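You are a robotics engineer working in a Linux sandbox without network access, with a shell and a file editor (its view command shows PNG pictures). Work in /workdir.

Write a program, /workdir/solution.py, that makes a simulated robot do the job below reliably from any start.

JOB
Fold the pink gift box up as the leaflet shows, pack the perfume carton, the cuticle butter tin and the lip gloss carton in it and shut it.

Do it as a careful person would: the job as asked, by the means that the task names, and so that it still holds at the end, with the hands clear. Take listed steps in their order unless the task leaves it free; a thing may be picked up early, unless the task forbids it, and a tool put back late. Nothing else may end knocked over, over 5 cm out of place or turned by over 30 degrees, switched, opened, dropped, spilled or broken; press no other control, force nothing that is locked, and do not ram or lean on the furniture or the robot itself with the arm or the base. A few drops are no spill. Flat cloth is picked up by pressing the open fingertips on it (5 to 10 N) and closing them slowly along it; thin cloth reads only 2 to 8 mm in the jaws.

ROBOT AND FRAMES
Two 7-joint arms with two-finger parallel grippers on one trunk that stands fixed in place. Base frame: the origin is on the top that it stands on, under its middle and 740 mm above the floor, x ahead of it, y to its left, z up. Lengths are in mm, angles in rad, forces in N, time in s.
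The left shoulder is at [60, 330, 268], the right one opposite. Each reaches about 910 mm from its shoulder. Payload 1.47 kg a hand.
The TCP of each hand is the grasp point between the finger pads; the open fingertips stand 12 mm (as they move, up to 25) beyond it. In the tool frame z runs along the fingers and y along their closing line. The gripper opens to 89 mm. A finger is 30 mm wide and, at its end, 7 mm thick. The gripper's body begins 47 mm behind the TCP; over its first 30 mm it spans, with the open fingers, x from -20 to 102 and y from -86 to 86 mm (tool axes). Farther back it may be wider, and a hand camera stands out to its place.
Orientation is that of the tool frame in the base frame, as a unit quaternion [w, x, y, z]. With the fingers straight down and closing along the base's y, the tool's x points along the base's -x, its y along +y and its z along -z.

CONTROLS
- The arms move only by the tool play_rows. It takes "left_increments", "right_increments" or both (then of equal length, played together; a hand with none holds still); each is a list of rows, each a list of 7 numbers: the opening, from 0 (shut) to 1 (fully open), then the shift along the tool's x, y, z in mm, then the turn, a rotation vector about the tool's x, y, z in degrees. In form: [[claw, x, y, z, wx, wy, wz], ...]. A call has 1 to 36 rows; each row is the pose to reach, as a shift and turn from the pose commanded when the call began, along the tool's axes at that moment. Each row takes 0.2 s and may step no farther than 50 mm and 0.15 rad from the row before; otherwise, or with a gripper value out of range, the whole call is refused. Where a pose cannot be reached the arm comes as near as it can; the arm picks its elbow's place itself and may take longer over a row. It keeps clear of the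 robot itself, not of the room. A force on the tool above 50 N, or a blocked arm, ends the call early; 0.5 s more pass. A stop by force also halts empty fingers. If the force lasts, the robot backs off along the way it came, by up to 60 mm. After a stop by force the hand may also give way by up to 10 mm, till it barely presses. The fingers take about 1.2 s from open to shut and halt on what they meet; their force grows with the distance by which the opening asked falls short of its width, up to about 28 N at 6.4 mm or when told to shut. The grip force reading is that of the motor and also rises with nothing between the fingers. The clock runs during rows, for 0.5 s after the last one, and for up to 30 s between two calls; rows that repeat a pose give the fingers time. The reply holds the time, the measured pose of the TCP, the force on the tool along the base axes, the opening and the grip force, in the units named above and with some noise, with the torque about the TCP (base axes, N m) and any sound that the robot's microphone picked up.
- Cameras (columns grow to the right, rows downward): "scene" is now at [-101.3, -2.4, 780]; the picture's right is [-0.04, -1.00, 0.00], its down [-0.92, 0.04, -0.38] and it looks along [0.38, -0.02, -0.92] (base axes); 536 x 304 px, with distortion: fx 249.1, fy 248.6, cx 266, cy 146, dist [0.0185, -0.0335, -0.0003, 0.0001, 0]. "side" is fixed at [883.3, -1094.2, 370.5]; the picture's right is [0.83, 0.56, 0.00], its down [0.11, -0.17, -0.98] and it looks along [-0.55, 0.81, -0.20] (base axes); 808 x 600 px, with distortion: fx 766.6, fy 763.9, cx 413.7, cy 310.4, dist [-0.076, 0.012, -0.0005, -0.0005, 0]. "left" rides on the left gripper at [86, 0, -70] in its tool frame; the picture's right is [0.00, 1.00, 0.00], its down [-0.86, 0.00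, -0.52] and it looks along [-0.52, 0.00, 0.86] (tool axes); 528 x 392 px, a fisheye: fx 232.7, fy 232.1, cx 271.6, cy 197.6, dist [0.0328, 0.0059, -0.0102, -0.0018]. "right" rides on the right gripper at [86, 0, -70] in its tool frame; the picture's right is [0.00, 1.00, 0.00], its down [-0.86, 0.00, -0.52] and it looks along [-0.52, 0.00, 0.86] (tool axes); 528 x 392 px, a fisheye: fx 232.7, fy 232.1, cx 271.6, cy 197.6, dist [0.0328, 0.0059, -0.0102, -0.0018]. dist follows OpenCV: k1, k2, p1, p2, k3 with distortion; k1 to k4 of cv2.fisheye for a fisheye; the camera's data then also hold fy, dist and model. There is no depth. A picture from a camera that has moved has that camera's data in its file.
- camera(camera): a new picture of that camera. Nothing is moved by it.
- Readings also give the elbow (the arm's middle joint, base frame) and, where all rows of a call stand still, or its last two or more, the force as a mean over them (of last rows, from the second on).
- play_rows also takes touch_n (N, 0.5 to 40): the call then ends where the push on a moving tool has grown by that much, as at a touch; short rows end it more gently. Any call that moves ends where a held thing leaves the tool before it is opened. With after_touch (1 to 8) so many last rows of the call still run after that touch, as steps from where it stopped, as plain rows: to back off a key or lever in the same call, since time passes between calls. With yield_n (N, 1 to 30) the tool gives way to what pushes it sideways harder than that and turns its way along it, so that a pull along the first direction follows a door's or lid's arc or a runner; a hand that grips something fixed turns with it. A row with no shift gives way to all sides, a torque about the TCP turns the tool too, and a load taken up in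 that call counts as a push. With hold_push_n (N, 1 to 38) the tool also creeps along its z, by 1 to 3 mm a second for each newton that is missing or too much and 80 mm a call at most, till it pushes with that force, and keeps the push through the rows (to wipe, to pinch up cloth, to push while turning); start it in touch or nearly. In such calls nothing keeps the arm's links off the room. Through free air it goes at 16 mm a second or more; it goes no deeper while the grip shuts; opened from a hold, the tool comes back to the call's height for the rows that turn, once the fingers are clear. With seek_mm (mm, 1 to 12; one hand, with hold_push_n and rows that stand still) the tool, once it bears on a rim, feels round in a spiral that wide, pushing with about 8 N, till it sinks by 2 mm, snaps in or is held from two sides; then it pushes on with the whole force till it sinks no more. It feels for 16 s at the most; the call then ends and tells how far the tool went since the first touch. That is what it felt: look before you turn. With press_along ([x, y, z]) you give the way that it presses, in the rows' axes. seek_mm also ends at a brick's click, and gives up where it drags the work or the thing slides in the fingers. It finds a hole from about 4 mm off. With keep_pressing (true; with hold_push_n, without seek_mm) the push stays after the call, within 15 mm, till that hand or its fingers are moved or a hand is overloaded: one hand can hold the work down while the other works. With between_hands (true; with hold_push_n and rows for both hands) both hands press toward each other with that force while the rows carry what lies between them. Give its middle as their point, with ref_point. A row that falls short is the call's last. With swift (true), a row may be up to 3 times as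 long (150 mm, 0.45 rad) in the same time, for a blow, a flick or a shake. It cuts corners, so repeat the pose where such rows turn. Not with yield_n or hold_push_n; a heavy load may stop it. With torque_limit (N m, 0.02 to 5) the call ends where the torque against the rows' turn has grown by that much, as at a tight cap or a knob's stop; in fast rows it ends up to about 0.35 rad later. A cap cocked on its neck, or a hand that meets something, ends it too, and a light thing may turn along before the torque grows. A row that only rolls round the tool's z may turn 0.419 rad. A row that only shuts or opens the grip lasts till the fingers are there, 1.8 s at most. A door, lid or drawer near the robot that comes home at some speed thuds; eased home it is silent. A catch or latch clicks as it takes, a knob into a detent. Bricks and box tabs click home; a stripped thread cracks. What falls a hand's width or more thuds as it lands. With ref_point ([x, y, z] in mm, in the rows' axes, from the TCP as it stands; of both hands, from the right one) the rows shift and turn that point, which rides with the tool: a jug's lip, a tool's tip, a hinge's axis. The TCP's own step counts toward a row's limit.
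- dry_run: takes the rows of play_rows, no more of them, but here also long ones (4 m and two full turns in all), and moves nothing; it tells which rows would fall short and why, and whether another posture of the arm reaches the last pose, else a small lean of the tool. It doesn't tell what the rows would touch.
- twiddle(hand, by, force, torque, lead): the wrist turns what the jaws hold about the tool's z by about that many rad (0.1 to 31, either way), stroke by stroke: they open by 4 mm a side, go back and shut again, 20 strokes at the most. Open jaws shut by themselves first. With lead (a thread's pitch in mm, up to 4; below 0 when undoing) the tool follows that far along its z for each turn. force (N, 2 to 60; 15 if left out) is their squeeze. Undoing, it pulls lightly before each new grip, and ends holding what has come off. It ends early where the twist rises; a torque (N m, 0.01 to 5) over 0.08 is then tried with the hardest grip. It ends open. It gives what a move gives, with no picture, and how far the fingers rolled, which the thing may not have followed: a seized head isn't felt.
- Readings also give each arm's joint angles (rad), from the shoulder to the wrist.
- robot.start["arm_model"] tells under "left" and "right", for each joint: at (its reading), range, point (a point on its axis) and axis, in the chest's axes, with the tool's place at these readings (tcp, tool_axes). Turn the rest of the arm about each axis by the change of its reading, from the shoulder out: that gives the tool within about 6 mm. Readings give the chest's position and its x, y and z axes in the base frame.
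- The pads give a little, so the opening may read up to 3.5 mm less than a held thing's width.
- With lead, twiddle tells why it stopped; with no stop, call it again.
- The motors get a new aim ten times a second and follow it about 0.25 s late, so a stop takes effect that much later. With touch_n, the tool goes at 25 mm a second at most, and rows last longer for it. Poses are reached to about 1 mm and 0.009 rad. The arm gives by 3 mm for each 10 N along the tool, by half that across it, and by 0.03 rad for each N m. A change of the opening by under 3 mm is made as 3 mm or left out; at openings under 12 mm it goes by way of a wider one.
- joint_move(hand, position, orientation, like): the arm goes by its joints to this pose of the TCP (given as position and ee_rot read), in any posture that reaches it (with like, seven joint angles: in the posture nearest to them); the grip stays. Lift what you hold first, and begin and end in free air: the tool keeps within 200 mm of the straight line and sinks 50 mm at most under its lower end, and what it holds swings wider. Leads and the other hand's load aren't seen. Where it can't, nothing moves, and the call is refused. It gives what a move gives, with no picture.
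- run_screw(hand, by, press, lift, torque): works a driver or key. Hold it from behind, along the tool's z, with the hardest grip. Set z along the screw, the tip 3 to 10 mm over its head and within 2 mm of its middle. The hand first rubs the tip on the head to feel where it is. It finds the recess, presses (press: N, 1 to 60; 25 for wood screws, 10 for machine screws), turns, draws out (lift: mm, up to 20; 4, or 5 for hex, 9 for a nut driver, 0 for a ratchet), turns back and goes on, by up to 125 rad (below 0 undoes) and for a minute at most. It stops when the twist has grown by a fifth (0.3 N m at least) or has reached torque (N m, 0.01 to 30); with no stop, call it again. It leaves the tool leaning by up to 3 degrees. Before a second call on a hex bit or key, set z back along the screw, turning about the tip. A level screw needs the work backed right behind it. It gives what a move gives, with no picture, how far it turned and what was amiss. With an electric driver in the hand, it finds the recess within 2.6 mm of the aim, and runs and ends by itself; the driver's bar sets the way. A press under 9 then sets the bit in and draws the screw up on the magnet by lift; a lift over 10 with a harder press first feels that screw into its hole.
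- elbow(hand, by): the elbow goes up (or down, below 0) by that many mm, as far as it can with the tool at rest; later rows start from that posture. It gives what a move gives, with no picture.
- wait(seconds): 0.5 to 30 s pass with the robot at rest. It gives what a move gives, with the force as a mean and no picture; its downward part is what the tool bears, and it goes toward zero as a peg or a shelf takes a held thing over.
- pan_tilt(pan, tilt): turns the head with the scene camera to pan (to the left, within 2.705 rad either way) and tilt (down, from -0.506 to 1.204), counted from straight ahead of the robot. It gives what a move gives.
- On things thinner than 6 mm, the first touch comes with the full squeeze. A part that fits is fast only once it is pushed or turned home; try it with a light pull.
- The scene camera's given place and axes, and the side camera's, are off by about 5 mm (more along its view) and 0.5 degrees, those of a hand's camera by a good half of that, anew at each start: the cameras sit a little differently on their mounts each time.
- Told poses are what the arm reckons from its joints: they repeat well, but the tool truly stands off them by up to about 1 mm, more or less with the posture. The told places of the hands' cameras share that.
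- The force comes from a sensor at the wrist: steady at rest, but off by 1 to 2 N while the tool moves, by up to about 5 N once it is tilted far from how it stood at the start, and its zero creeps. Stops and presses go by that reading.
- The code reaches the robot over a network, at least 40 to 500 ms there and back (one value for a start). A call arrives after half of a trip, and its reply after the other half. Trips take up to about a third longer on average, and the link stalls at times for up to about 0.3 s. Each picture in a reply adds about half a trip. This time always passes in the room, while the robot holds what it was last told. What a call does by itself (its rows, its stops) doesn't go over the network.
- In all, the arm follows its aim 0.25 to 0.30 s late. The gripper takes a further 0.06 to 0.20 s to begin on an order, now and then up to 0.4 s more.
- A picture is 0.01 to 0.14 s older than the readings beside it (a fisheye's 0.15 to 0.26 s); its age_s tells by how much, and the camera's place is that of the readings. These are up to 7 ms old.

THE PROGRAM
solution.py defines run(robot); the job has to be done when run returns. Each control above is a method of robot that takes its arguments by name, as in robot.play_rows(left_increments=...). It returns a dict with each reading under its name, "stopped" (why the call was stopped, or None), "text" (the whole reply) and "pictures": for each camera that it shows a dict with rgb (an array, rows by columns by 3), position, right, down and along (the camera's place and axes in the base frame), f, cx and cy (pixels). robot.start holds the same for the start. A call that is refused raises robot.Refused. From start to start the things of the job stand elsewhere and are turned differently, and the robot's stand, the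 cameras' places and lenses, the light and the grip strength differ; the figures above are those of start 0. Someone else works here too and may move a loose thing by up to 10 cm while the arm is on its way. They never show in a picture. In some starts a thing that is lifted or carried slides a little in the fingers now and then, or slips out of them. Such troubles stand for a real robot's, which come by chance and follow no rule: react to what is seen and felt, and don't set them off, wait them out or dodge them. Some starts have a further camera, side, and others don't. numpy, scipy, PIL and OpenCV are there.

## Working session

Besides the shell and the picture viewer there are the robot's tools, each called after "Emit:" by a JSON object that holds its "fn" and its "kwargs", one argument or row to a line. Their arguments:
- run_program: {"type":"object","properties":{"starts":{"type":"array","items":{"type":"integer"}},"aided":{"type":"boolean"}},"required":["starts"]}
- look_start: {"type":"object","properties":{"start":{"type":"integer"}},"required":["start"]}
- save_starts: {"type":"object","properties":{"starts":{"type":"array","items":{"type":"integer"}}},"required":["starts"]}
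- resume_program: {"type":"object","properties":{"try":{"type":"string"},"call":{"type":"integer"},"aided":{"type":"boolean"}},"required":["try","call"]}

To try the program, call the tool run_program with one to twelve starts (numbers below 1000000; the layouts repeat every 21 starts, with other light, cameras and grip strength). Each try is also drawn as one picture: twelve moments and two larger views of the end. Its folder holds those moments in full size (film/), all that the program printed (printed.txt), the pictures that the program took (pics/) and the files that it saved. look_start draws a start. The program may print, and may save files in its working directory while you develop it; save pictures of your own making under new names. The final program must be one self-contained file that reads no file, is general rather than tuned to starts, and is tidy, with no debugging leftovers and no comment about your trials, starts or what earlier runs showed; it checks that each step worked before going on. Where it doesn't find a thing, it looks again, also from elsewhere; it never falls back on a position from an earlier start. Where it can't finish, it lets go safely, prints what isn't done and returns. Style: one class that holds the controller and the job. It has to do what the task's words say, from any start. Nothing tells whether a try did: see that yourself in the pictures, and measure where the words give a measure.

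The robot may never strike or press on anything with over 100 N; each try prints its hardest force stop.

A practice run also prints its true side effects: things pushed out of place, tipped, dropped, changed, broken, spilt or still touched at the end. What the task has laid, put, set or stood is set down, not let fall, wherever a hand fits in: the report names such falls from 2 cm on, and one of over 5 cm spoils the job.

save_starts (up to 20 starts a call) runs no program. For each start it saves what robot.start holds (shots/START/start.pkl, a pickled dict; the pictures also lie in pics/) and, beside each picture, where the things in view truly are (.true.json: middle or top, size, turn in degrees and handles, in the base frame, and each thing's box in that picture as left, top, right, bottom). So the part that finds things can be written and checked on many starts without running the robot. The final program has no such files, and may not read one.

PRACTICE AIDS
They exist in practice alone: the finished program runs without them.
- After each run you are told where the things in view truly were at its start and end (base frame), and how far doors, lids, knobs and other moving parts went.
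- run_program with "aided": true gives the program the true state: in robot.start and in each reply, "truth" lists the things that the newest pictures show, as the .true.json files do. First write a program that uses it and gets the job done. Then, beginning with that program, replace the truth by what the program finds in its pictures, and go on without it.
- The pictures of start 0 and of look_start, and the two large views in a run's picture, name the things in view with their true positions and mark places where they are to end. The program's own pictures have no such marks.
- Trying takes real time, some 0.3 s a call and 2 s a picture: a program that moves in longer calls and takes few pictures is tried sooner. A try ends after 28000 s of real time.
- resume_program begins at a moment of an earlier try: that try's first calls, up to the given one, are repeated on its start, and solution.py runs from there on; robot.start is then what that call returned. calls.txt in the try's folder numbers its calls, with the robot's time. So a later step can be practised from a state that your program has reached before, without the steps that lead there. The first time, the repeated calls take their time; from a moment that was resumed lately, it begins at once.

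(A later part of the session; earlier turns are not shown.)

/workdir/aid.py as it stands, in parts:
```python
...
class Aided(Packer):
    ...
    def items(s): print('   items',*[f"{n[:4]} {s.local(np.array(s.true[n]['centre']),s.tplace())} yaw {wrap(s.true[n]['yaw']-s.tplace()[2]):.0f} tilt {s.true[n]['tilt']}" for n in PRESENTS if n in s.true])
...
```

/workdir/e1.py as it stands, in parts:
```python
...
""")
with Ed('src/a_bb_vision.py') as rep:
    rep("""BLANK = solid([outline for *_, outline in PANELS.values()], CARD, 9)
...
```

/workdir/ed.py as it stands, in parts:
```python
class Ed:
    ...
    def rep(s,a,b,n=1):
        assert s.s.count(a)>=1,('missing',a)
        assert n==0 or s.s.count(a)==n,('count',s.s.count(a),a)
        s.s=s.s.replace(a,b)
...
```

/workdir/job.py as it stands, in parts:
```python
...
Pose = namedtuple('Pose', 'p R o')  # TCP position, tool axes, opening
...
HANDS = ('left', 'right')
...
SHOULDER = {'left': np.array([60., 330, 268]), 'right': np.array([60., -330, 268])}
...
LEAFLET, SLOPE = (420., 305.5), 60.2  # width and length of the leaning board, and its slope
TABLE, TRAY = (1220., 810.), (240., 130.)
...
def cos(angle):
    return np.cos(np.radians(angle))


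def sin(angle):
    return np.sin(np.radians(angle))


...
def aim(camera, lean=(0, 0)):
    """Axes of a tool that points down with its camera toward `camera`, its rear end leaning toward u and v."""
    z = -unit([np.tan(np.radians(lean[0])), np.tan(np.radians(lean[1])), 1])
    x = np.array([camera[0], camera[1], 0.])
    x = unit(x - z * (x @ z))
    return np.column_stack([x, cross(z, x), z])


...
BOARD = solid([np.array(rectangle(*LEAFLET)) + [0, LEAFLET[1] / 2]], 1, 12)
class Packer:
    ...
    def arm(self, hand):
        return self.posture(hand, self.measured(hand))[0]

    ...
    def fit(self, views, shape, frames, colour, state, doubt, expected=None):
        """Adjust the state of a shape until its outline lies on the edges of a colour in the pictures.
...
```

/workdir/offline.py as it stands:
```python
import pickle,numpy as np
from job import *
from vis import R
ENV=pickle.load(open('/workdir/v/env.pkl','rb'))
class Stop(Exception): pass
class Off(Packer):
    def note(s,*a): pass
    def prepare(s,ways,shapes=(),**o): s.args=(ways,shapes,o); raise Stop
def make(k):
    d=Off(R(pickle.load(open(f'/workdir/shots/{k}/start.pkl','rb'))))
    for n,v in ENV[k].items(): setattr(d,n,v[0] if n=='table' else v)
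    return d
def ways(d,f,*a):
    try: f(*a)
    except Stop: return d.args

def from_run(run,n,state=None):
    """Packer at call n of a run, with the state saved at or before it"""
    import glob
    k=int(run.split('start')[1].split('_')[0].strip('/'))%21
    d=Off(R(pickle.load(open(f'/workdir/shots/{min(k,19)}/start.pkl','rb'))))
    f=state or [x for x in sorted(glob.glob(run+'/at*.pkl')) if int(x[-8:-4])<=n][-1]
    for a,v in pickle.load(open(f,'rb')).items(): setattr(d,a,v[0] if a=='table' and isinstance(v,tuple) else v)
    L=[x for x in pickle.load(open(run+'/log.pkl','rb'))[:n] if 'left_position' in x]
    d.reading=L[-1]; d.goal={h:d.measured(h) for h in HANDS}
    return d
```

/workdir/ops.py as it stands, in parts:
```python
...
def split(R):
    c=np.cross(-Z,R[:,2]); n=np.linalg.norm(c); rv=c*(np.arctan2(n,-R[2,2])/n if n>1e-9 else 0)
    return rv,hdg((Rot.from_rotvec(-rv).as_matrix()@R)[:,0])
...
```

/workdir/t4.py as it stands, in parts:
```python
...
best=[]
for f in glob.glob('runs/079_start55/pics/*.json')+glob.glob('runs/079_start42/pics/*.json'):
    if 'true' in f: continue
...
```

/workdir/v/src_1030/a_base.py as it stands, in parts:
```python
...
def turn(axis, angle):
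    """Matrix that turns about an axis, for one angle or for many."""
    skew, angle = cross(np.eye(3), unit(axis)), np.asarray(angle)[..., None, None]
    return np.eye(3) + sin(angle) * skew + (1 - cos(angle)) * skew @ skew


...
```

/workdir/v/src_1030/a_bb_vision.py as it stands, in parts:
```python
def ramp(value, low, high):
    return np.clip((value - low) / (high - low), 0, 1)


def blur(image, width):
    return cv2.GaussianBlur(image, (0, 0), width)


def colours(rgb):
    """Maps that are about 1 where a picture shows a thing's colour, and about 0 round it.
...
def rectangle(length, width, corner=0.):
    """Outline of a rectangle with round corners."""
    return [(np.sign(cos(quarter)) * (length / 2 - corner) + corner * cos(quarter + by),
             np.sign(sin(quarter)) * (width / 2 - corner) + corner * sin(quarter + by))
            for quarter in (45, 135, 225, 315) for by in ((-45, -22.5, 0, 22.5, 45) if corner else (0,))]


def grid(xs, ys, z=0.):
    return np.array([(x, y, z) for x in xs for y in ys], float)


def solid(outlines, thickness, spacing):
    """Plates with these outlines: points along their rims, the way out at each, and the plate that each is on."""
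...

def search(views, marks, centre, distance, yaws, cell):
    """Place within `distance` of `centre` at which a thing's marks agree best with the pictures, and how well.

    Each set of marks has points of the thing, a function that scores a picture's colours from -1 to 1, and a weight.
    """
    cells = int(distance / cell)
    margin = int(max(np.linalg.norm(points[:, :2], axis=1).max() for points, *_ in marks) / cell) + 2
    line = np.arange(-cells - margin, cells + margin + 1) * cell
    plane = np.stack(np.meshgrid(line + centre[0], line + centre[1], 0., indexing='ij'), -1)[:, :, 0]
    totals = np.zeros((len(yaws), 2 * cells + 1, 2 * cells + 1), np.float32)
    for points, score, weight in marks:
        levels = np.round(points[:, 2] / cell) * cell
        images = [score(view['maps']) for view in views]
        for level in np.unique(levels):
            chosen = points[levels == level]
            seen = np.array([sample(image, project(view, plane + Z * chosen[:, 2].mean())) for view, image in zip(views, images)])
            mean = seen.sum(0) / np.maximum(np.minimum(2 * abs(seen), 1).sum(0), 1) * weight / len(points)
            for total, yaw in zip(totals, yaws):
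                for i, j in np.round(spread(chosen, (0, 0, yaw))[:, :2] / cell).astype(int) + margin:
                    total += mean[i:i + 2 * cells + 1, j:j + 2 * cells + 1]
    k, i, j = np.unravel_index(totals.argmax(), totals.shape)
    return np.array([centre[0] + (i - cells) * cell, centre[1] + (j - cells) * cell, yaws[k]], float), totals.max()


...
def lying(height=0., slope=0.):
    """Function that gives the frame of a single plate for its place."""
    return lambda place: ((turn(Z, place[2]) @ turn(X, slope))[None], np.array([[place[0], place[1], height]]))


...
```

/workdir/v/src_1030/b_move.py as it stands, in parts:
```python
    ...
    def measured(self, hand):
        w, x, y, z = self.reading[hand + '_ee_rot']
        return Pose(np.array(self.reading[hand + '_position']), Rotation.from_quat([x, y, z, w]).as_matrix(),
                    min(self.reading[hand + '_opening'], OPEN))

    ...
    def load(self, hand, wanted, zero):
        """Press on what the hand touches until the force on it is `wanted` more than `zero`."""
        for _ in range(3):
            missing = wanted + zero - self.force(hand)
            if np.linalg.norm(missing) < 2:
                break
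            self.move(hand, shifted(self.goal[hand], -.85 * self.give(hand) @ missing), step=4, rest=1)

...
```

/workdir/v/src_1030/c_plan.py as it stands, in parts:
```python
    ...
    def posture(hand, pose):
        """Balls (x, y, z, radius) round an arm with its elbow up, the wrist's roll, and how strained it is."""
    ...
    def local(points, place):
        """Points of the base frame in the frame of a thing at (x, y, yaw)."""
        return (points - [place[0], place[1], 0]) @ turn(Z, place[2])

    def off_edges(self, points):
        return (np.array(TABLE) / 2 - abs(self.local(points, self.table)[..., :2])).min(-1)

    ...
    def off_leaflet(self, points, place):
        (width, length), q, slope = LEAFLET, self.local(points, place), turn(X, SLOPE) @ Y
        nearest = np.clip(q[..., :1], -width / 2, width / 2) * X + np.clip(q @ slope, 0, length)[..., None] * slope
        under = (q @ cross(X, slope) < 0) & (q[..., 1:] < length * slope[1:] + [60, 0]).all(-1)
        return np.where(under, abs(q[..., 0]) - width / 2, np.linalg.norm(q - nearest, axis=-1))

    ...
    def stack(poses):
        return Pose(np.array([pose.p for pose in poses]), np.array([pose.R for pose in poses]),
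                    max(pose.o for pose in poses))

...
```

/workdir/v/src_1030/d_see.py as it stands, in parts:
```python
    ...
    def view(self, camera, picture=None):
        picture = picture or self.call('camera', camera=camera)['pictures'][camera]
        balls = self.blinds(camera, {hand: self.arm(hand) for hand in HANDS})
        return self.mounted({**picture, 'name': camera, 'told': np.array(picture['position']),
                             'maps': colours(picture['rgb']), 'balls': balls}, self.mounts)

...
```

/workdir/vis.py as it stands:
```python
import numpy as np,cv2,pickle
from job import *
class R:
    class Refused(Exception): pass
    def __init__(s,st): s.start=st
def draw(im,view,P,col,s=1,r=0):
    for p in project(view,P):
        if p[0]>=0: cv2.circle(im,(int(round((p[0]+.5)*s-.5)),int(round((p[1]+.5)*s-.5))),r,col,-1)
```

View /workdir/runs/086_start86/film.png

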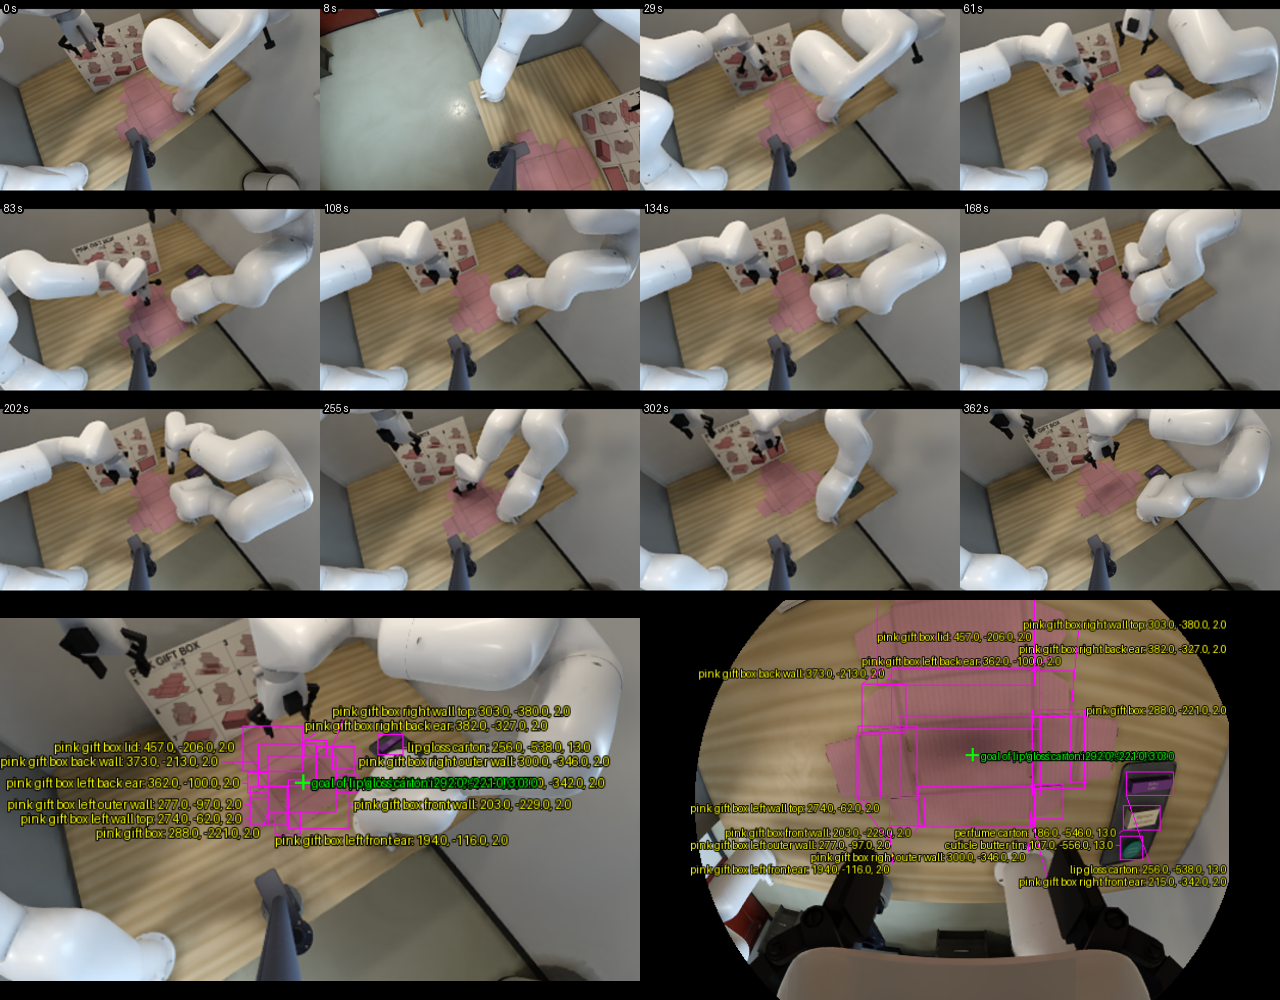

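```bash
cd /workdir && export OMP_NUM_THREADS=1 && sed -n 109,130p src/a_bb_vision.py && sed -n 27,30p src/d_see.py && python - <<'E'
from ed import Ed
with Ed('src/a_bb_vision.py') as rep:
    rep('''def search(views, marks, centre, distance, yaws, cell):
    """Place within `distance` of `centre` at which a thing's marks agree best with the pictures, and how well.

    Each set of marks has points of the thing, a function that scores a picture's colours from -1 to 1, and a weight.
    """''','''def search(views, marks, centre, distance, yaws, cell, allowed=None):
    """Place within `distance` of `centre` at which a thing's marks agree best with the pictures, and how well.

    Each set of marks has points of the thing, a function that scores a picture's colours from -1 to 1, and a weight.
    `allowed` tells which spots of the table come into question.
    """''')
    rep('''    k, i, j = np.unravel_index(totals.argmax(), totals.shape)''','''    if allowed:
        totals -= 9 * ~allowed(plane[margin:-margin, margin:-margin])
    k, i, j = np.unravel_index(totals.argmax(), totals.shape)''')
E
python build.py; cat > t12.py <<'E'
from offline import *
import glob,sys,json
np.set_printoptions(precision=2,suppress=True,linewidth=200)
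length,width=TRAY
face = grid(np.linspace(-.45, .45, 8) * length, np.linspace(-.43, .43, 4) * width, 8)
around = solid([rectangle(length + 28, width + 28)], 0, 25).points
line=grid(np.linspace(-.42, .42, 15) * length, [0], 20)
def colourful(maps): return blur(ramp(np.maximum(maps['cuticle butter tin'], maps['lip gloss carton']), .4, .8), 2)
def teal(maps): return blur(cv2.dilate(ramp(maps['cuticle butter tin'], .4, .8),np.ones((5,5))), 1.5)
def purple(maps): return blur(cv2.dilate(ramp(maps['lip gloss carton'], .4, .8),np.ones((5,5))), 1.5)
def bare(maps): return 1-2*maps['wood'] - 2*ramp(maps['pink'], .4, .7) * ramp(maps['lip gloss carton'], .4, .2)
def spot(c): return lambda m: (lambda a: blur(cv2.dilate(a,np.ones((3,3))),1)-blur(a,14))(ramp(m[c],.4,.8))
M={'a':[(face,bare,.6),(around, lambda maps: maps['wood'], 1),(line,colourful,1.5)],
'b':[(face,bare,.6),(around, lambda maps: maps['wood'], 1),(line,spot('cuticle butter tin'),2),(line,spot('lip gloss carton'),2)]}
w,l=LEAFLET
def drawings(maps):
    ink = ramp(maps['pink'], .3, .7)
    return np.minimum(blur(ink, 5), blur((1 - ink) * (1 - maps['wood']) * maps['lit'], 5)) * 4 - maps['wood']
board = grid(np.linspace(-.47, .47, 12) * w, np.linspace(.04, .8, 8) * l) @ turn(X, SLOPE).T
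ar = np.vstack([grid(np.linspace(-.5, .5, 12) * w, [-12]), grid([-w / 2 - 15, w / 2 + 15], np.linspace(0, 200, 6)) @ turn(X, SLOPE).T])
LM=[(board, drawings, 1), (ar, lambda maps: maps['wood'], .4)]
F=sorted(glob.glob('runs/*/surveyviews.pkl'))[::-1]
seen=set()
for f in F:
    n=int(f.split('start')[1].split('/')[0].split('_')[0]); k=n%21
    if n in seen or k not in ENV: continue
    seen.add(n)
    V=pickle.load(open(f,'rb'))[:8]
    for v in V: v['maps']=colours(v['rgb'])
    d=make(k); t=d.tray; T=d.table; out=[]; on=lambda P:(d.off_edges(P)>50)
    for name,marks in M.items():
        p,s=search(V,marks,T,TABLE[0]/2+60,np.arange(0,180,12),10,on)
        p2,s2=search(V,marks,T,TABLE[0]/2+60,np.arange(0,180,12),10,lambda P:on(P)&(np.linalg.norm((P-t)[...,:2],axis=-1)>160))
        out.append(f'{name} {s:.2f} e{np.linalg.norm((p-t)[:2]):3.0f} next {s2:.2f} |')
    t=d.leaflet; on=lambda P:(d.off_edges(P)>190)&(d.local(P,T)[...,1]>-100)
    p,s=search(V,LM,T,610,T[2]+np.arange(-30,31,3),10,on)
    p2,s2=search(V,LM,T,610,T[2]+np.arange(-30,31,3),10,lambda P:on(P)&(np.linalg.norm((P-t)[...,:2],axis=-1)>300))
    print(n,*out,f'leaf {s:.2f} e{np.linalg.norm((p-t)[:2]):3.0f} next {s2:.2f}',d.local(t*[1,1,0],T)[:2].round(),flush=True)
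E
python t12.py
```

```text
def hidden(eye, points, balls):
    """Which points lie behind one of the balls."""
    rays, centres = points - eye, balls[:, :3] - eye
    along = unit(rays) @ centres.T
    return ((dot(centres, centres) - along ** 2 < balls[:, 3] ** 2) & (along > 0)
            & (along < np.linalg.norm(rays, axis=1)[:, None])).any(1)


def framed(view, column, row):
    """Which pixels lie well within a camera's picture, and not where its own gripper may show."""
    aside = abs(column - view['cx'])
    last = view['cy'] * 2 - 12 if view['name'] == 'scene' else np.where(aside > 175, 320, 222)
    return (row > 10) & (row < last) & (aside < view['cx'] - 20)


def in_sight(view, points):
    """Which points are in a camera's picture and not behind the robot."""
    return framed(view, *project(view, points).T) & ~hidden(view['position'], points, view['balls'])


    def unhidden(self, view, points):
        """Which points a camera has in sight, and not behind a part of the box."""
        return in_sight(view, points) & ~covers(BLANK, box_frames(self.box_state()), view['position'], points - view['position'], .98)

86 a 2.00 e  6 next 1.37 | b 1.98 e 97 next 1.57 | leaf 0.46 e 20 next -0.10 [-25.  61.]
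81 a 2.00 e  4 next 1.45 | b 1.87 e 79 next 1.60 | leaf 0.81 e 26 next 0.08 [-54.  47.]
74 a 1.99 e 11 next 1.54 | b 1.87 e 11 next 1.49 | leaf 0.81 e 12 next 0.27 [-18.  57.]
72 a 1.75 e 10 next 1.22 | b 1.51 e 85 next 1.35 | leaf 0.89 e 12 next 0.22 [-83.  53.]
70 a 2.18 e 12 next 1.28 | b 1.80 e 11 next 1.22 | leaf 0.99 e  5 next 0.30 [82. 55.]
69 a 2.04 e  8 next 1.35 | b 1.65 e  8 next 1.47 | leaf 1.09 e 12 next 0.40 [-9. 38.]
67 a 2.22 e  7 next 1.42 | b 2.12 e  7 next 1.39 | leaf 1.10 e 33 next 0.49 [-10.  58.]
66 a 2.15 e  5 next 1.39 | b 2.06 e 94 next 1.33 | leaf 1.10 e  7 next 0.42 [ 4. 47.]
103 a 2.17 e  7 next 1.43 | b 2.03 e  8 next 1.42 | leaf 1.07 e  7 next 0.47 [-3. 62.]
100 a 2.13 e  4 next 1.31 | b 2.04 e  8 next 1.31 | leaf 1.10 e 20 next 0.45 [81. 43.]
4 a 2.20 e  4 next 1.43 | b 2.10 e  4 next 1.57 | leaf 0.96 e 24 next 0.16 [-10.  58.]
18 a 2.11 e  9 next 1.41 | b 1.93 e  6 next 1.54 | leaf 1.01 e 13 next 0.24 [-54.  47.]
14 a 2.14 e  8 next 1.50 | b 2.00 e  8 next 1.40 | leaf 1.00 e  7 next 0.32 [-8. 53.]
82 a 2.19 e  7 next 1.41 | b 2.04 e  7 next 1.38 | leaf 0.99 e  4 next 0.34 [-3. 62.]
80 a 1.99 e  6 next 1.36 | b 1.71 e 10 next 1.28 | leaf 1.19 e 11 next 0.18 [52. 43.]
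78 a 2.02 e 11 next 1.23 | b 1.74 e 80 next 1.21 | leaf 1.25 e 11 next 0.26 [21. 48.]
77 a 2.01 e  3 next 1.42 | b 2.11 e 74 next 1.47 | leaf 0.93 e  7 next 0.44 [-8. 53.]
75 a 2.09 e  3 next 1.41 | b 1.94 e  3 next 1.91 | leaf 0.77 e  8 next 0.34 [72. 32.]
64 a 2.05 e  4 next 1.27 | b 1.72 e  4 next 1.25 | leaf 1.29 e  9 next 0.23 [-12.  56.]
58 a 2.00 e  4 next 1.34 | b 1.96 e 17 next 1.31 | leaf 0.56 e 11 next 0.11 [81. 43.]
55 a 1.98 e  6 next 1.27 | b 1.69 e  6 next 1.25 | leaf 1.20 e  4 next -0.00 [66. 50.]
54 a 2.18 e  3 next 1.36 | b 1.98 e  3 next 1.33 | leaf 0.75 e  8 next 0.20 [72. 32.]
52 a 2.16 e  2 next 1.18 | b 1.73 e  2 next 1.18 | leaf 1.07 e  9 next 0.38 [-14.  44.]
51 a 2.13 e  4 next 1.21 | b 1.74 e  4 next 1.21 | leaf 0.99 e 13 next 0.44 [-83.  53.]
50 a 2.01 e  5 next 1.15 | b 1.95 e 81 next 1.12 | leaf 1.24 e  2 next 0.09 [-19.  41.]
47 a 2.03 e 13 next 1.19 | b 1.72 e  4 next 1.19 | leaf 1.13 e 17 next 0.08 [97. 49.]
45 a 2.21 e  7 next 1.44 | b 2.14 e  5 next 1.74 | leaf 1.06 e 27 next 0.49 [ 4. 47.]
44 a 2.11 e  6 next 1.49 | b 1.91 e 97 next 1.44 | leaf 1.13 e 18 next 0.45 [-25.  61.]
42 a 2.15 e  4 next 1.22 | b 1.82 e  4 next 1.22 | leaf 1.12 e 12 next 0.13 [-48.  53.]
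36 a 2.00 e  9 next 1.27 | b 1.73 e  1 next 1.26 | leaf 1.08 e 16 next 0.14 [21. 48.]
33 a 1.99 e  9 next 1.40 | b 1.97 e  9 next 1.36 | leaf 0.79 e  8 next 0.10 [72. 32.]
31 a 2.11 e  2 next 1.34 | b 1.75 e  9 next 1.34 | leaf 1.12 e  2 next 0.36 [-14.  44.]
29 a 2.04 e 72 next 1.16 | b 1.97 e 75 next 1.43 | leaf 1.21 e  2 next 0.10 [-19.  41.]
28 a 2.18 e  3 next 1.33 | b 1.84 e  8 next 1.33 | leaf 1.10 e 10 next 0.40 [82. 55.]
27 a 2.09 e 11 next 1.28 | b 1.74 e 11 next 1.28 | leaf 1.15 e 12 next 0.32 [-9. 38.]
24 a 2.20 e  8 next 1.36 | b 2.12 e  5 next 1.31 | leaf 1.10 e  5 next 0.41 [ 4. 47.]
21 a 2.18 e  8 next 1.25 | b 1.94 e  8 next 1.25 | leaf 1.22 e  4 next 0.20 [-48.  53.]
3 a 2.17 e  7 next 1.40 | b 2.05 e  7 next 1.36 | leaf 1.03 e  5 next 0.37 [ 4. 47.]
16 a 2.14 e  8 next 1.28 | b 2.00 e  4 next 1.24 | leaf 0.88 e  7 next 0.22 [81. 43.]
10 a 2.19 e  9 next 1.14 | b 1.81 e  9 next 1.14 | leaf 1.13 e  9 next 0.36 [-14.  44.]
1 a 1.94 e  4 next 1.29 | b 1.56 e 96 next 1.43 | leaf 1.20 e 10 next 0.17 [-12.  56.]
9 a 2.26 e  4 next 1.20 | b 1.86 e  4 next 1.20 | leaf 1.20 e 13 next 0.50 [-83.  53.]
2 a 2.09 e 12 next 1.46 | b 1.97 e 26 next 1.88 | leaf 1.01 e 10 next 0.32 [-25.  61.]
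0 a 2.11 e  8 next 1.26 | b 1.67 e  8 next 1.26 | leaf 1.14 e 13 next 0.19 [-48.  53.]
```

```bash
cd /workdir && export OMP_NUM_THREADS=1 && sed -i "s/^M={'a':.*/M={'a':[(face,bare,.8),(around, lambda maps: maps['wood'], 1.3),(line,colourful,1)],/; s/^'b':.*/'b':[(face,bare,.6),(around, lambda maps: maps['wood'], 1.5),(line,colourful,1.5)]}/" t12.py && python t12.py | awk '{print $1,$3,$4,$5,$6,$7,"|",$9,$10,$11,$12,$13,$14}' | sort -k2 -n | head -50 | cut -c1-70 | paste - - ; grep -n "leant" runs/0[78]*/full.txt | cut -c1-110 | head; cat > t13.py <<'E'
from offline import *
from kin import Arm
np.set_printoptions(precision=0,suppress=True,linewidth=200)
d=make(9); L=[x for x in pickle.load(open('runs/086_start72/log.pkl','rb'))]
print(d.leaflet)
for n in (9,10,11,12,28,29):
    if 'left_position' not in L[n]: continue
    d.reading=L[n]; b=d.arm('left'); print(n+1,np.round(L[n]['left_joint angles'],2).tolist(),d.measured('left').p,(d.off_leaflet(b[:,:3],d.leaflet)-b[:,3])[-9:])
for k in range(20):
    d=make(k); out=[]
    for h in HANDS:
        spots = [Pose(SHOULDER[h] * [1, 1, 0] + [o * cos(b), o * sin(b), 150], aim((cos(b), sin(b))), 50) for b in range(-105, 106, 30) for o in (280, 480)]
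        b=d.posture(h,d.stack(spots))[0]; g=(d.off_leaflet(b[...,:3],d.leaflet)-b[...,3])[:,-7:-4].min(1)
        if g.min()<40: print(k,h,g.reshape(-1,2).T.tolist().__repr__() and np.round(g.reshape(-1,2).T))
E
python t13.py
```

```text
72 1.85 e 4 next 1.51 | b 2.24 e 8 next 1.58	1 2.17 e 4 next 1.59 | b 2.33 e 4 next 1.58
47 2.18 e 13 next 1.57 | b 2.49 e 4 next 1.52	55 2.19 e 6 next 1.63 | b 2.42 e 6 next 1.63
36 2.20 e 9 next 1.66 | b 2.49 e 9 next 1.69	74 2.23 e 11 next 1.82 | b 2.45 e 11 next 1.95
78 2.23 e 11 next 1.62 | b 2.51 e 11 next 1.56	29 2.24 e 5 next 1.47 | b 2.48 e 72 next 1.45
69 2.24 e 2 next 1.67 | b 2.54 e 8 next 1.72	80 2.25 e 5 next 1.61 | b 2.48 e 5 next 1.67
50 2.26 e 5 next 1.41 | b 2.49 e 5 next 1.46	58 2.26 e 4 next 1.60 | b 2.46 e 4 next 1.71
86 2.26 e 6 next 1.62 | b 2.47 e 6 next 1.77	33 2.27 e 9 next 1.72 | b 2.48 e 9 next 1.82
27 2.28 e 11 next 1.68 | b 2.58 e 11 next 1.68	81 2.28 e 9 next 1.75 | b 2.49 e 6 next 1.87
51 2.30 e 4 next 1.59 | b 2.62 e 4 next 1.54	64 2.30 e 4 next 1.64 | b 2.48 e 4 next 1.61
31 2.31 e 2 next 1.76 | b 2.60 e 2 next 1.73	77 2.33 e 3 next 1.73 | b 2.51 e 3 next 1.84
70 2.34 e 11 next 1.59 | b 2.66 e 12 next 1.70	75 2.34 e 3 next 1.73 | b 2.58 e 3 next 1.82
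0 2.35 e 8 next 1.66 | b 2.61 e 8 next 1.65	2 2.36 e 12 next 1.77 | b 2.58 e 12 next 1.91
44 2.36 e 6 next 1.82 | b 2.58 e 6 next 1.95	52 2.36 e 2 next 1.55 | b 2.66 e 2 next 1.50
16 2.39 e 8 next 1.62 | b 2.63 e 8 next 1.70	18 2.40 e 9 next 1.72 | b 2.60 e 9 next 1.81
100 2.41 e 4 next 1.71 | b 2.62 e 4 next 1.81	42 2.41 e 4 next 1.60 | b 2.62 e 4 next 1.62
14 2.42 e 8 next 1.78 | b 2.63 e 8 next 1.94	21 2.42 e 8 next 1.65 | b 2.68 e 8 next 1.61
28 2.42 e 3 next 1.74 | b 2.68 e 3 next 1.83	54 2.42 e 3 next 1.74 | b 2.68 e 3 next 1.83
10 2.43 e 9 next 1.51 | b 2.69 e 9 next 1.49	66 2.43 e 9 next 1.70 | b 2.65 e 5 next 1.81
3 2.44 e 7 next 1.67 | b 2.65 e 7 next 1.77	103 2.45 e 7 next 1.76 | b 2.66 e 7 next 1.86
9 2.45 e 4 next 1.57 | b 2.76 e 4 next 1.52	24 2.46 e 8 next 1.60 | b 2.70 e 7 next 1.75
4 2.47 e 4 next 1.69 | b 2.70 e 4 next 1.83	82 2.47 e 7 next 1.77 | b 2.69 e 7 next 1.85
45 2.49 e 7 next 1.73 | b 2.71 e 7 next 1.85	67 2.49 e 7 next 1.69 | b 2.72 e 7 next 1.82
runs/070_start3/full.txt:12:#32 [73/16]   ! the left forearm leant on something, up to 20 N
runs/070_start3/full.txt:13:#33 [74/16]   ! the left forearm leant on something, up to 25 N
runs/070_start3/full.txt:14:#34 [79/16]   ! the left forearm leant on something, up to 23 N
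runs/070_start3/full.txt:15:#35 [79/16]   ! the left forearm leant on something, up to 14 N
runs/070_start3/full.txt:17:#36 [80/16]   ! the left forearm leant on something, up to 14 N
runs/070_start3/full.txt:18:#38 [83/17]   ! the left forearm leant on something, up to 14 N
runs/070_start3/full.txt:19:#40 [86/17]   ! the left forearm leant on something, up to 18 N
runs/070_start3/full.txt:20:#42 [90/17]   ! the left forearm leant on something, up to 15 N
runs/070_start3/full.txt:21:#43 [91/17]   ! the left forearm leant on something, up to 14 N
runs/070_start3/full.txt:22:#45 [95/17]   ! the left forearm leant on something, up to 15 N
[-77.  55.  41.]
11 [0.15, -0.96, 0.63, 2.2, 0.51, 1.78, -0.65] [132.  59. 360.] [ 84. 141. 202. -46.  39.  21.  15.  15.  15.]
12 [0.73, -0.73, 0.37, 2.23, 0.24, 1.61, -0.29] [133.  58. 359.] [ 84. 141. 201. -46.  39.  21.  15.  15.  15.]
13 [0.73, -0.73, 0.37, 2.23, 0.24, 1.61, -0.3] [132.  60. 361.] [ 84. 141. 202. -46.  39.  21.  15.  15.  15.]
29 [0.93, 0.08, 0.12, 1.97, -0.01, 1.09, 0.01] [305. -94. 219.] [ 87. 144. 205. -33.  44.  21.  15.  15.  15.]
30 [0.93, 0.08, 0.12, 1.97, -0.01, 1.1, 0.0] [306. -94. 220.] [ 87. 144. 205. -33.  44.  21.  15.  15.  15.]
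6 left [[ 22. -12.  -3.  32.  69. 102. 127. 141.]
 [ 22. -12.  -3.  32.  69. 102. 127. 141.]]
9 left [[ -6. -46. -15.  19.  50.  77.  97. 107.]
 [ -6. -46. -15.  19.  50.  77.  97. 107.]]
10 left [[ 40.  16.  30.  64. 101. 134. 158. 170.]
 [ 40.  16.  30.  64. 101. 134. 158. 170.]]
```

```bash
cd /workdir && export OMP_NUM_THREADS=1 && f(){ awk -v a=$2 -v b=$3 '{n=substr($1,2)+0} n>=a&&n<=b' runs/086_start$1/full.txt | grep -v " view " | sed 's/ \[[0-9]*\/[0-9]*\]//' | cut -c1-${4:-150}; echo; }; f 70 40 62; f 70 755 777; f 81 150 166; f 81 195 202; f 81 238 246;  f 81 785 801; f 81 930 960; f 74 112 124
```

```text
#44*  leaflet 1.16 3 [420.7 -46.1 248.4] [ 345.6 -297.9  267. ] 0
#44 STEP move the leaflet aside
#44 leaflet 2.6 right [-37.7 144.4 250.1] [-0.9  0.2  0.4] [ 345.9 -548.8  270.1]
#50 gripped 0.0 [0.2 0.1 0.3] |  | l[-0. -0.  0.] r[ 0. -1. -0.] [  42. -169.  -84.]
#50* PRINT Trying again to move the leaflet aside: the leaflet is not between the fingers
#56 look 2 0.72 [  42. -169.  -84.] err u+2.0 v+0.7 y-0.2 

#756  confirm left 0.72 72 err u+0.2 v-1.7 y+0.6 t+=88+4 i+=91-5 fe-=90-4 be-=90-4
#761 square right [0.7 0.7 0.  1.4 0.1 1.8 1.1] [0.552, 0.672, 0.049, 1.346, 0.293, 1.794, 0.929] |  | l[-1. -0.  1.] r[-1.  1. -1.] [242. -78. -14.]
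#764 wing | w+=149 lid=-17 | l[-2.  0.  1.] r[-0. -1. -0.] [241. -77. -14.]
#771 square right [ 0.7  0.5  0.   1.4 -0.1  1.6 -1.1] [0.555, 0.525, 0.082, 1.447, 0.009, 1.597, -1.136] | w+=89 | l[-1. -0.  1.] r[-1.  1. -1.] [242
#773 look 2 0.81 [242. -78. -14.] err u-0.1 v-1.2 y+0.3 lid=-17+0 tuck=82-5 t+=88+4 i+=91-5 w+=89-2 fe-=90-4 be-=90-3
#773 STEP fold a wing of the lid
#773 61.8 right [241.6 -79.2 -13.7] None
#773 carry 0.9 [ 260. -280.   90.]
#773 route left 1.6
#774*   ! left hand out of reach, approached as far as the arm can: row 14 (row 14: the arm would meet the other arm; short by 6.0 mm and 0.087 rad)
#774* PRINT Trying again to fold a wing of the lid: the left hand fell short
#776*   ! left hand out of reach, approached as far as the arm can: row 1 (row 1: the arm would meet the other arm; short by 11.0 mm and 0.0 rad)
#777 look 1 0.80 [242. -78. -14.] err u+0.0 v-2.5 y-0.7 tuck=82-5 t+=88+4 i+=91-5 w+=89-3 fe-=90-4 be-=90-3
#777 STEP fold a wing of the lid
#777 65.8 right [241.4 -80.4 -14.7] None
#777 carry 1.0 [ 260. -280.   90.]

#154 square right [ 0.6  0.3  0.   1.8 -0.1  1.2  2.3] [0.396, 0.274, 0.086, 1.749, 0.131, 1.218, 2.175] | front=83 fe+=-1 fe-=-1 | l[-0.  0. -0.] r[ 
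#159 look 3 0.83 [391. -30. 144.] err u-0.5 v-1.0 y-0.2 front=83-0 fe+=-1+0 fe-=-1-1
#159 STEP bend the tuck flap
#159 14.6 right [392.  -29.5 143.8] (-45, array([-0., -1., -0.]), -15)
#159 carry 0.1 [440.  20. 165.]
#163* route right inf
#163* PRINT Trying again to bend the tuck flap: there is no free way for the right hand
#165 look 1 0.86 [391. -30. 144.] err u+0.3 v-0.1 y-0.3 
#165 STEP bend the tuck flap
#165 18.3 right [390.8 -29.7 143.7] (-45, array([-0., -1., -0.]), -15)
#165 carry 0.8 [460.  20. 150.]

#199 look 2 0.85 [462.  25. 150.] err u-0.3 v-0.4 y-0.3 tuck=24-1
#199 STEP fold the back wall up
#199 110.7 left [462.5  25.1 149.7] (1, 0, 203)
#199 carry 0.7 [300. -20. 180.]
#201* route right inf
#201* PRINT Trying again to fold the back wall up: there is no free way for the right hand

#243 square left [0.4 0.7 0.  1.1 0.5 1.5 1.7] [0.789, 0.597, -0.115, 1.15, 0.068, 1.393, 1.906] | lid=1 be-=-1 back=81 | l[ 0.  0. -1.] r[ 0.  0. -0.
#245 look 3 0.87 [519.  -1. 105.] err u-0.2 v+0.7 y+0.2 back=81+0 lid=1-2 tuck=25+3 be+=-1-0 w+=0+1 be-=-1+0 w-=0+0
#245 STEP turn a front ear in
#245 130.8 right [518.4  -1.4 105.2] None
#245 carry 0.4 [400. -80. 165.]
#245* route right inf
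#245* PRINT Trying again to turn a front ear in: there is no free way for the right hand

#786 square right [0.8 0.7 0.  1.4 0.1 1.7 1.1] [0.543, 0.665, 0.058, 1.349, 0.3, 1.787, 0.935] |  | l[ 0. -0. -0.] r[-1.  2.  0.] [242. -79. -15.]
#789 wing | w+=153 | l[-0.  1.  0.] r[0. 0. 0.] [241. -78. -14.]
#796 square right [ 0.7  0.5  0.   1.5 -0.1  1.6 -1.1] [0.595, 0.508, 0.037, 1.473, 0.024, 1.585, -1.148] | w+=91 | l[ 0.  0. -0.] r[-0.  1. -0.] [242
#798 look 2 0.76 [242. -79. -15.] err u-1.6 v+0.5 y+0.9 lid=-18-3 tuck=83-2 o+=90-3 w+=91-3 fe-=90-4 be-=90-4
#798 STEP fold a wing of the lid
#798 67.0 right [240.6 -78.1 -14.1] None
#798 carry 0.9 [ 260. -280.   90.]
#799*   ! left hand out of reach, approached as far as the arm can: row 23 (row 23: the arm would meet the robot's body; short by 11.0 mm and 0.122 ra
#799* PRINT Trying again to fold a wing of the lid: the left hand fell short
#800*   ! left hand out of reach, approached as far as the arm can: row 1 (row 1: the arm would meet the other arm; short by 38.0 mm and 0.0 rad)

#938*  leaflet 1.11 3 [409.9   7.7 240. ] [ 336.4 -149.4  278. ] 0
#938 STEP put the leaflet back
#938 leaflet 0.9 right [ 31.4 145.6 252.2] [-1.   0.1  0.2] [ 337.4 -167.5  278.3]
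#940 square right [ 0.1  0.3  0.   1.5  0.6  1.7 -0.8] [0.211, 0.241, 0.017, 1.484, 0.538, 1.618, -0.777] |  | l[-0. -0. -0.] r[-1. -1.  0.] [ 197. -1
#942* PRINT Trying again to put the leaflet back: the fingers did not come down over the leaflet
#945 look 1 0.88 [ 197. -118. -165.] err u-0.9 v+3.0 y+0.4 lid=91-4 tuck=88+7 o+=90-3 fe-=90-4 be-=90-4
#951*  leaflet 0.86 3 [ 336.3 -147.   277.9] [ 336.4 -149.4  278. ] 0
#951 STEP put the leaflet back
#951 leaflet 0.6 right [ 25. 146. 253.] [1. 0. 0.] [ 337.4 -167.5  278.3]
#953 square left [ 1.   0.1  0.   2.   0.   1.1 -0. ] [1.093, 0.077, -0.045, 1.972, 0.003, 1.094, -0.003] |  | l[-0. -0. -0.] r[-1. -1.  0.] [ 197. -1
#958 gripped 3.0 [-1.1  0.   1.7] |  | l[-0. -0. -0.] r[ 0. -1.  2.] [ 197. -118. -165.]
#959 slid 2.7 [-0.1  0.  -2.9] |  | l[-1. -0. -0.] r[-1. -1. -3.] [ 197. -118. -165.]
#960 stood 2.7 [1.5 0.4 1.7] |  | l[-0.  0. -0.] r[-2. -1.  2.] [ 197. -118. -165.]

#122 look 1 0.91 [241. 139. 129.] err u-0.3 v-1.5 y+0.0 
#122 147.9 right [242.4 139.7 129. ] (-1, array([-1., -0., -0.]))
#122 drag 0.2 right [0. 0. 0.] [ 38.3 -92.4   0. ] 0
#122 route left 2.3
#123*   ! left hand out of reach, approached as far as the arm can: row 18 (row 18: the arm would meet the other arm; short by 16.0 mm and 0.017 rad)
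#123* PRINT Trying again to fold the front wall up: the left hand fell short
```

```bash
cd /workdir && ls runs/086_start70/pics | head -40 | tr '\n' ' '; sed -n 36,46p runs/086_start70/calls.txt | tr '\n' ';'; cat runs/086_start70/pics/$(ls runs/086_start70/pics | grep json | sed -n 20p); sed -n 40,109p src/d_see.py; grep -h "leaflet [01]\.[0-9][0-9] " runs/086*/full.txt runs/085*/full.txt | sed 's/ \[[0-9]*\/[0-9]*\]//' | awk '{print}' | cut -c1-90 | head -0
```

```text
000_left.json 000_left.png 000_right.json 000_right.png 000_scene.json 000_scene.png 000_side.json 000_side.png 002_scene.json 002_scene.png 004_scene.json 004_scene.png 006_scene.json 006_scene.png 008_scene.json 008_scene.png 010_scene.json 010_scene.png 015_left.json 015_left.png 019_left.json 019_left.png 026_right.json 026_right.png 029_right.json 029_right.png 030_left.json 030_left.png 035_right.json 035_right.png 038_right.json 038_right.png 043_right.json 043_right.png 045_scene.json 045_scene.png 050_right.json 050_right.png 054_right.json 054_right.png 36 81.5 s pan_tilt;37 81.6 s camera;38 86.9 s play_rows;39 88.7 s joint_move;40 89.8 s play_rows;41 89.9 s camera;42 95.0 s play_rows;43 96.0 s play_rows;44 96.1 s camera;45 100.3 s play_rows;46 101.4 s play_rows;{"position": [290.4, -526.2, 229.3], "right": [-0.8624, 0.5062, 0.0025], "down": [0.2859, 0.4831, 0.8275], "along": [0.4177, 0.7145, -0.5614], "f": 232.7, "cx": 271.6, "cy": 197.6, "fy": 232.1, "dist": [0.0328, 0.0059, -0.0102, -0.0018], "model": "fisheye", "age_s": 0.18}        return points, across, rates, np.linalg.norm(rays, axis=1) / view['f']

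    def fit(self, views, shape, frames, colour, state, doubt, expected=None):
        """Adjust the state of a shape until its outline lies on the edges of a colour in the pictures.

        `expected` and `doubt` are the mean and the spread of what was known before.
        """
        count = len(state)
        expected = np.r_[state if expected is None else expected, self.mounts]
        state = np.r_[state, self.mounts]
        known = np.linalg.inv(block_diag(np.diag(np.square(doubt)), self.mount_doubt))
        for span in (16, 12, 8, 6, 4, 4, 4):
            now, slopes = frames(state[:count]), self.slopes(shape, frames, state[:count])
            rows = []
            for view in (self.mounted(view, state[count:]) for view in views):
                points, across, rates, pixel = self.sight_lines(view, shape, now, slopes)
                offsets, clear = find_edges(view, colour, points, across, span) if len(points) else (pixel, pixel)
                rows.append(np.c_[rates, offsets * pixel, clear, np.hypot(pixel * max(span / 3, EDGE_NOISE), MODEL_NOISE)])
            latest, rows = len(rows[-1]), np.vstack(rows)
            rates, (offsets, clear, noise), step = rows[:, :-3], rows[:, -3:].T, np.zeros(len(state))
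            for scale in (3, 2, 1.3, 1, 1):
                weights = clear / (1 + ((offsets - rates @ step) / scale / noise) ** 2) ** 2 / noise ** 2
                covariance = np.linalg.inv(known + rates.T * weights @ rates)
                step = covariance @ (rates.T @ (weights * offsets) + known @ (expected - state))
            state = state + step
        found = (clear > .5) & (abs(offsets - rates @ step) < noise)
        return Fit(state[:count], state[count:], covariance, found.sum() / (len(found) + 4),
                   found[len(found) - latest:].sum() / (latest + 4), len(found))

    def viewpoints(self, hand, centre):
        """Poses of a hand, beginning with the one that it has, from which its camera may see a spot on the table."""
        poses = [self.goal[hand]]
        for bearing, (out, height, lean), roll in itertools.product(
                range(0, 360, 30), ((50, 200, 0), (70, 320, 0), (170, 270, 10), (260, 230, 25), (150, 430, 0), (280, 400, 15)),
                (-70, 0, 70)):
            away = np.array([cos(bearing), sin(bearing), 0])
            R = aim((cos(bearing + roll), sin(bearing + roll)), away * lean)
            poses.append(Pose(centre * [1, 1, 0] + away * out + Z * height - R @ self.lenses[hand]['position'], R, poses[0].o))
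        return poses

    def best_view(self, shape, frames, state, covariance, wanted, taken):
        """Go where a hand's camera best brings the doubt about a shape down to what is wanted, and take a picture."""
        now, slopes, known = frames(state), self.slopes(shape, frames, state), np.linalg.inv(covariance)
        options = []
        for hand in set(HANDS) - self.busy:
            poses, lens = self.viewpoints(hand, rim(shape, now).mean(0)), self.lenses[hand]
            stack = self.stack(poses)
            costs, balls = self.arm_cost(hand, stack)
            costs += shortfall(self.gap(balls[:, :-4], self.card(10)), 45, 15)
            costs += .3 + np.linalg.norm(stack.p - stack.p[0], axis=1) / 800 + (1 - stack.R[:, :, 0] @ stack.R[0, :, 0]) / 8
            other = {OTHER[hand]: self.arm(OTHER[hand])}
            costs += np.minimum(shortfall(self.gap(balls, other[OTHER[hand]]), 75, 50), 1)
            costs[0] = 0
            for k in np.argsort(costs)[:90]:
                eye = poses[k].p + poses[k].R @ lens['position']
                if costs[k] > 3 or any(view['name'] == hand and np.linalg.norm(view['told'] - eye) < 70 for view in taken):
                    continue
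                view = {**lens, 'position': eye, 'axes': poses[k].R @ lens['axes'],
                        'balls': self.blinds(hand, {hand: balls[k], **other})}
                *_, rates, pixel = self.sight_lines(view, shape, now, slopes)
                after = np.linalg.inv(known + rates.T * (.5 / np.hypot(pixel * EDGE_NOISE, MODEL_NOISE) ** 2) @ rates)
                excess = np.log(np.maximum(np.sqrt(np.diag(after)) / wanted, .8) / .8).sum()
                options.append((excess + .5 * costs[k], k, hand, poses[k]))
        for _, k, hand, pose in sorted(options, key=lambda option: option[:3])[:4]:
            with contextlib.suppress(Blocked):
                if k:
                    self.travel(hand, pose)
                return self.view(hand)
        return self.view('scene')
```

```bash
cd /workdir && export OMP_NUM_THREADS=1 && cat > views.py <<'E'
from offline import *
import glob,json,re
def run_views(run,d):
    """call number -> view, for all the pictures of a run"""
    L=pickle.load(open(run+'/log.pkl','rb')); calls=[l.split() for l in open(run+'/calls.txt')]
    cams=[int(c[0]) for c in calls if len(c)>3 and c[3]=='camera']
    pics=sorted((p for p in glob.glob(run+'/pics/*.json') if not p.split('/')[-1].startswith('000') and 'true' not in p),key=lambda p:int(p.split('/')[-1].split('_')[0]))
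    assert len(cams)==len(pics),(len(cams),len(pics))
    def get(n):
        p=pics[cams.index(n)]; J=json.load(open(p)); J={k:np.array(v) if isinstance(v,list) else v for k,v in J.items()}
        J['rgb']=cv2.imread(p[:-4]+'png')[...,::-1].copy()
        d.reading=[x for x in L[:n] if 'left_position' in x][-1]
        return d.view(p.split('_')[-1][:-5],J)
    return cams,get
E
cat > t14.py <<'E'
from views import *
np.set_printoptions(precision=1,suppress=True,linewidth=200)
out=[]
for run in sorted(glob.glob('runs/08[56]_*')):
    rows=[l for l in open(run+'/full.txt') if re.search(r'\*  leaflet \d',l)]
    if not rows: continue
    d=from_run(run,40); cams,get=run_views(run,d)
    for l in rows[:4]:
        n=int(l.split()[0][1:]); est,tr=[np.array(x.split(),float) for x in re.findall(r'\[([-\d. ]+)\]',l)[-2:]]
        V=[get(c) for c in [c for c in cams if c<=n][-3:]]
        out.append((run,n,[{k:v for k,v in w.items() if k!='maps'} for w in V],tr,d.table,d.mounts,d.mount_doubt))
        f=lambda p,sd=(12,12,3): d.fit(V,BOARD,lying(0,SLOPE),'grey',p,sd)
        a,b,c,e=f(tr),f(est),f(tr+[8,-15,2],(20,20,5)),f(tr+[-20,40,-4],(20,20,5))
        print(run[-7:],n,'true %.2f %d'%(a.share,a.count),a.state-tr,'est %.2f'%b.share,b.state-tr,'off %.2f'%c.share,c.state-tr,'far %.2f'%e.share,e.state-tr)
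pickle.dump(out,open('v/leafviews.pkl','wb'))
E
python t14.py
```

```text
Traceback (most recent call last):
  File "/workdir/t14.py", line 7, in <module>
    d=from_run(run,40); cams,get=run_views(run,d)
  File "/workdir/offline.py", line 22, in from_run
    f=state or [x for x in sorted(glob.glob(run+'/at*.pkl')) if int(x[-8:-4])<=n][-1]
               ~~~~~~~~~~~~~~~~~~~~~~~~~~~~~~~~~~~~~~~~~~~~~~~~~~~~~~~~~~~~~~~~~~^^^^
IndexError: list index out of range
```

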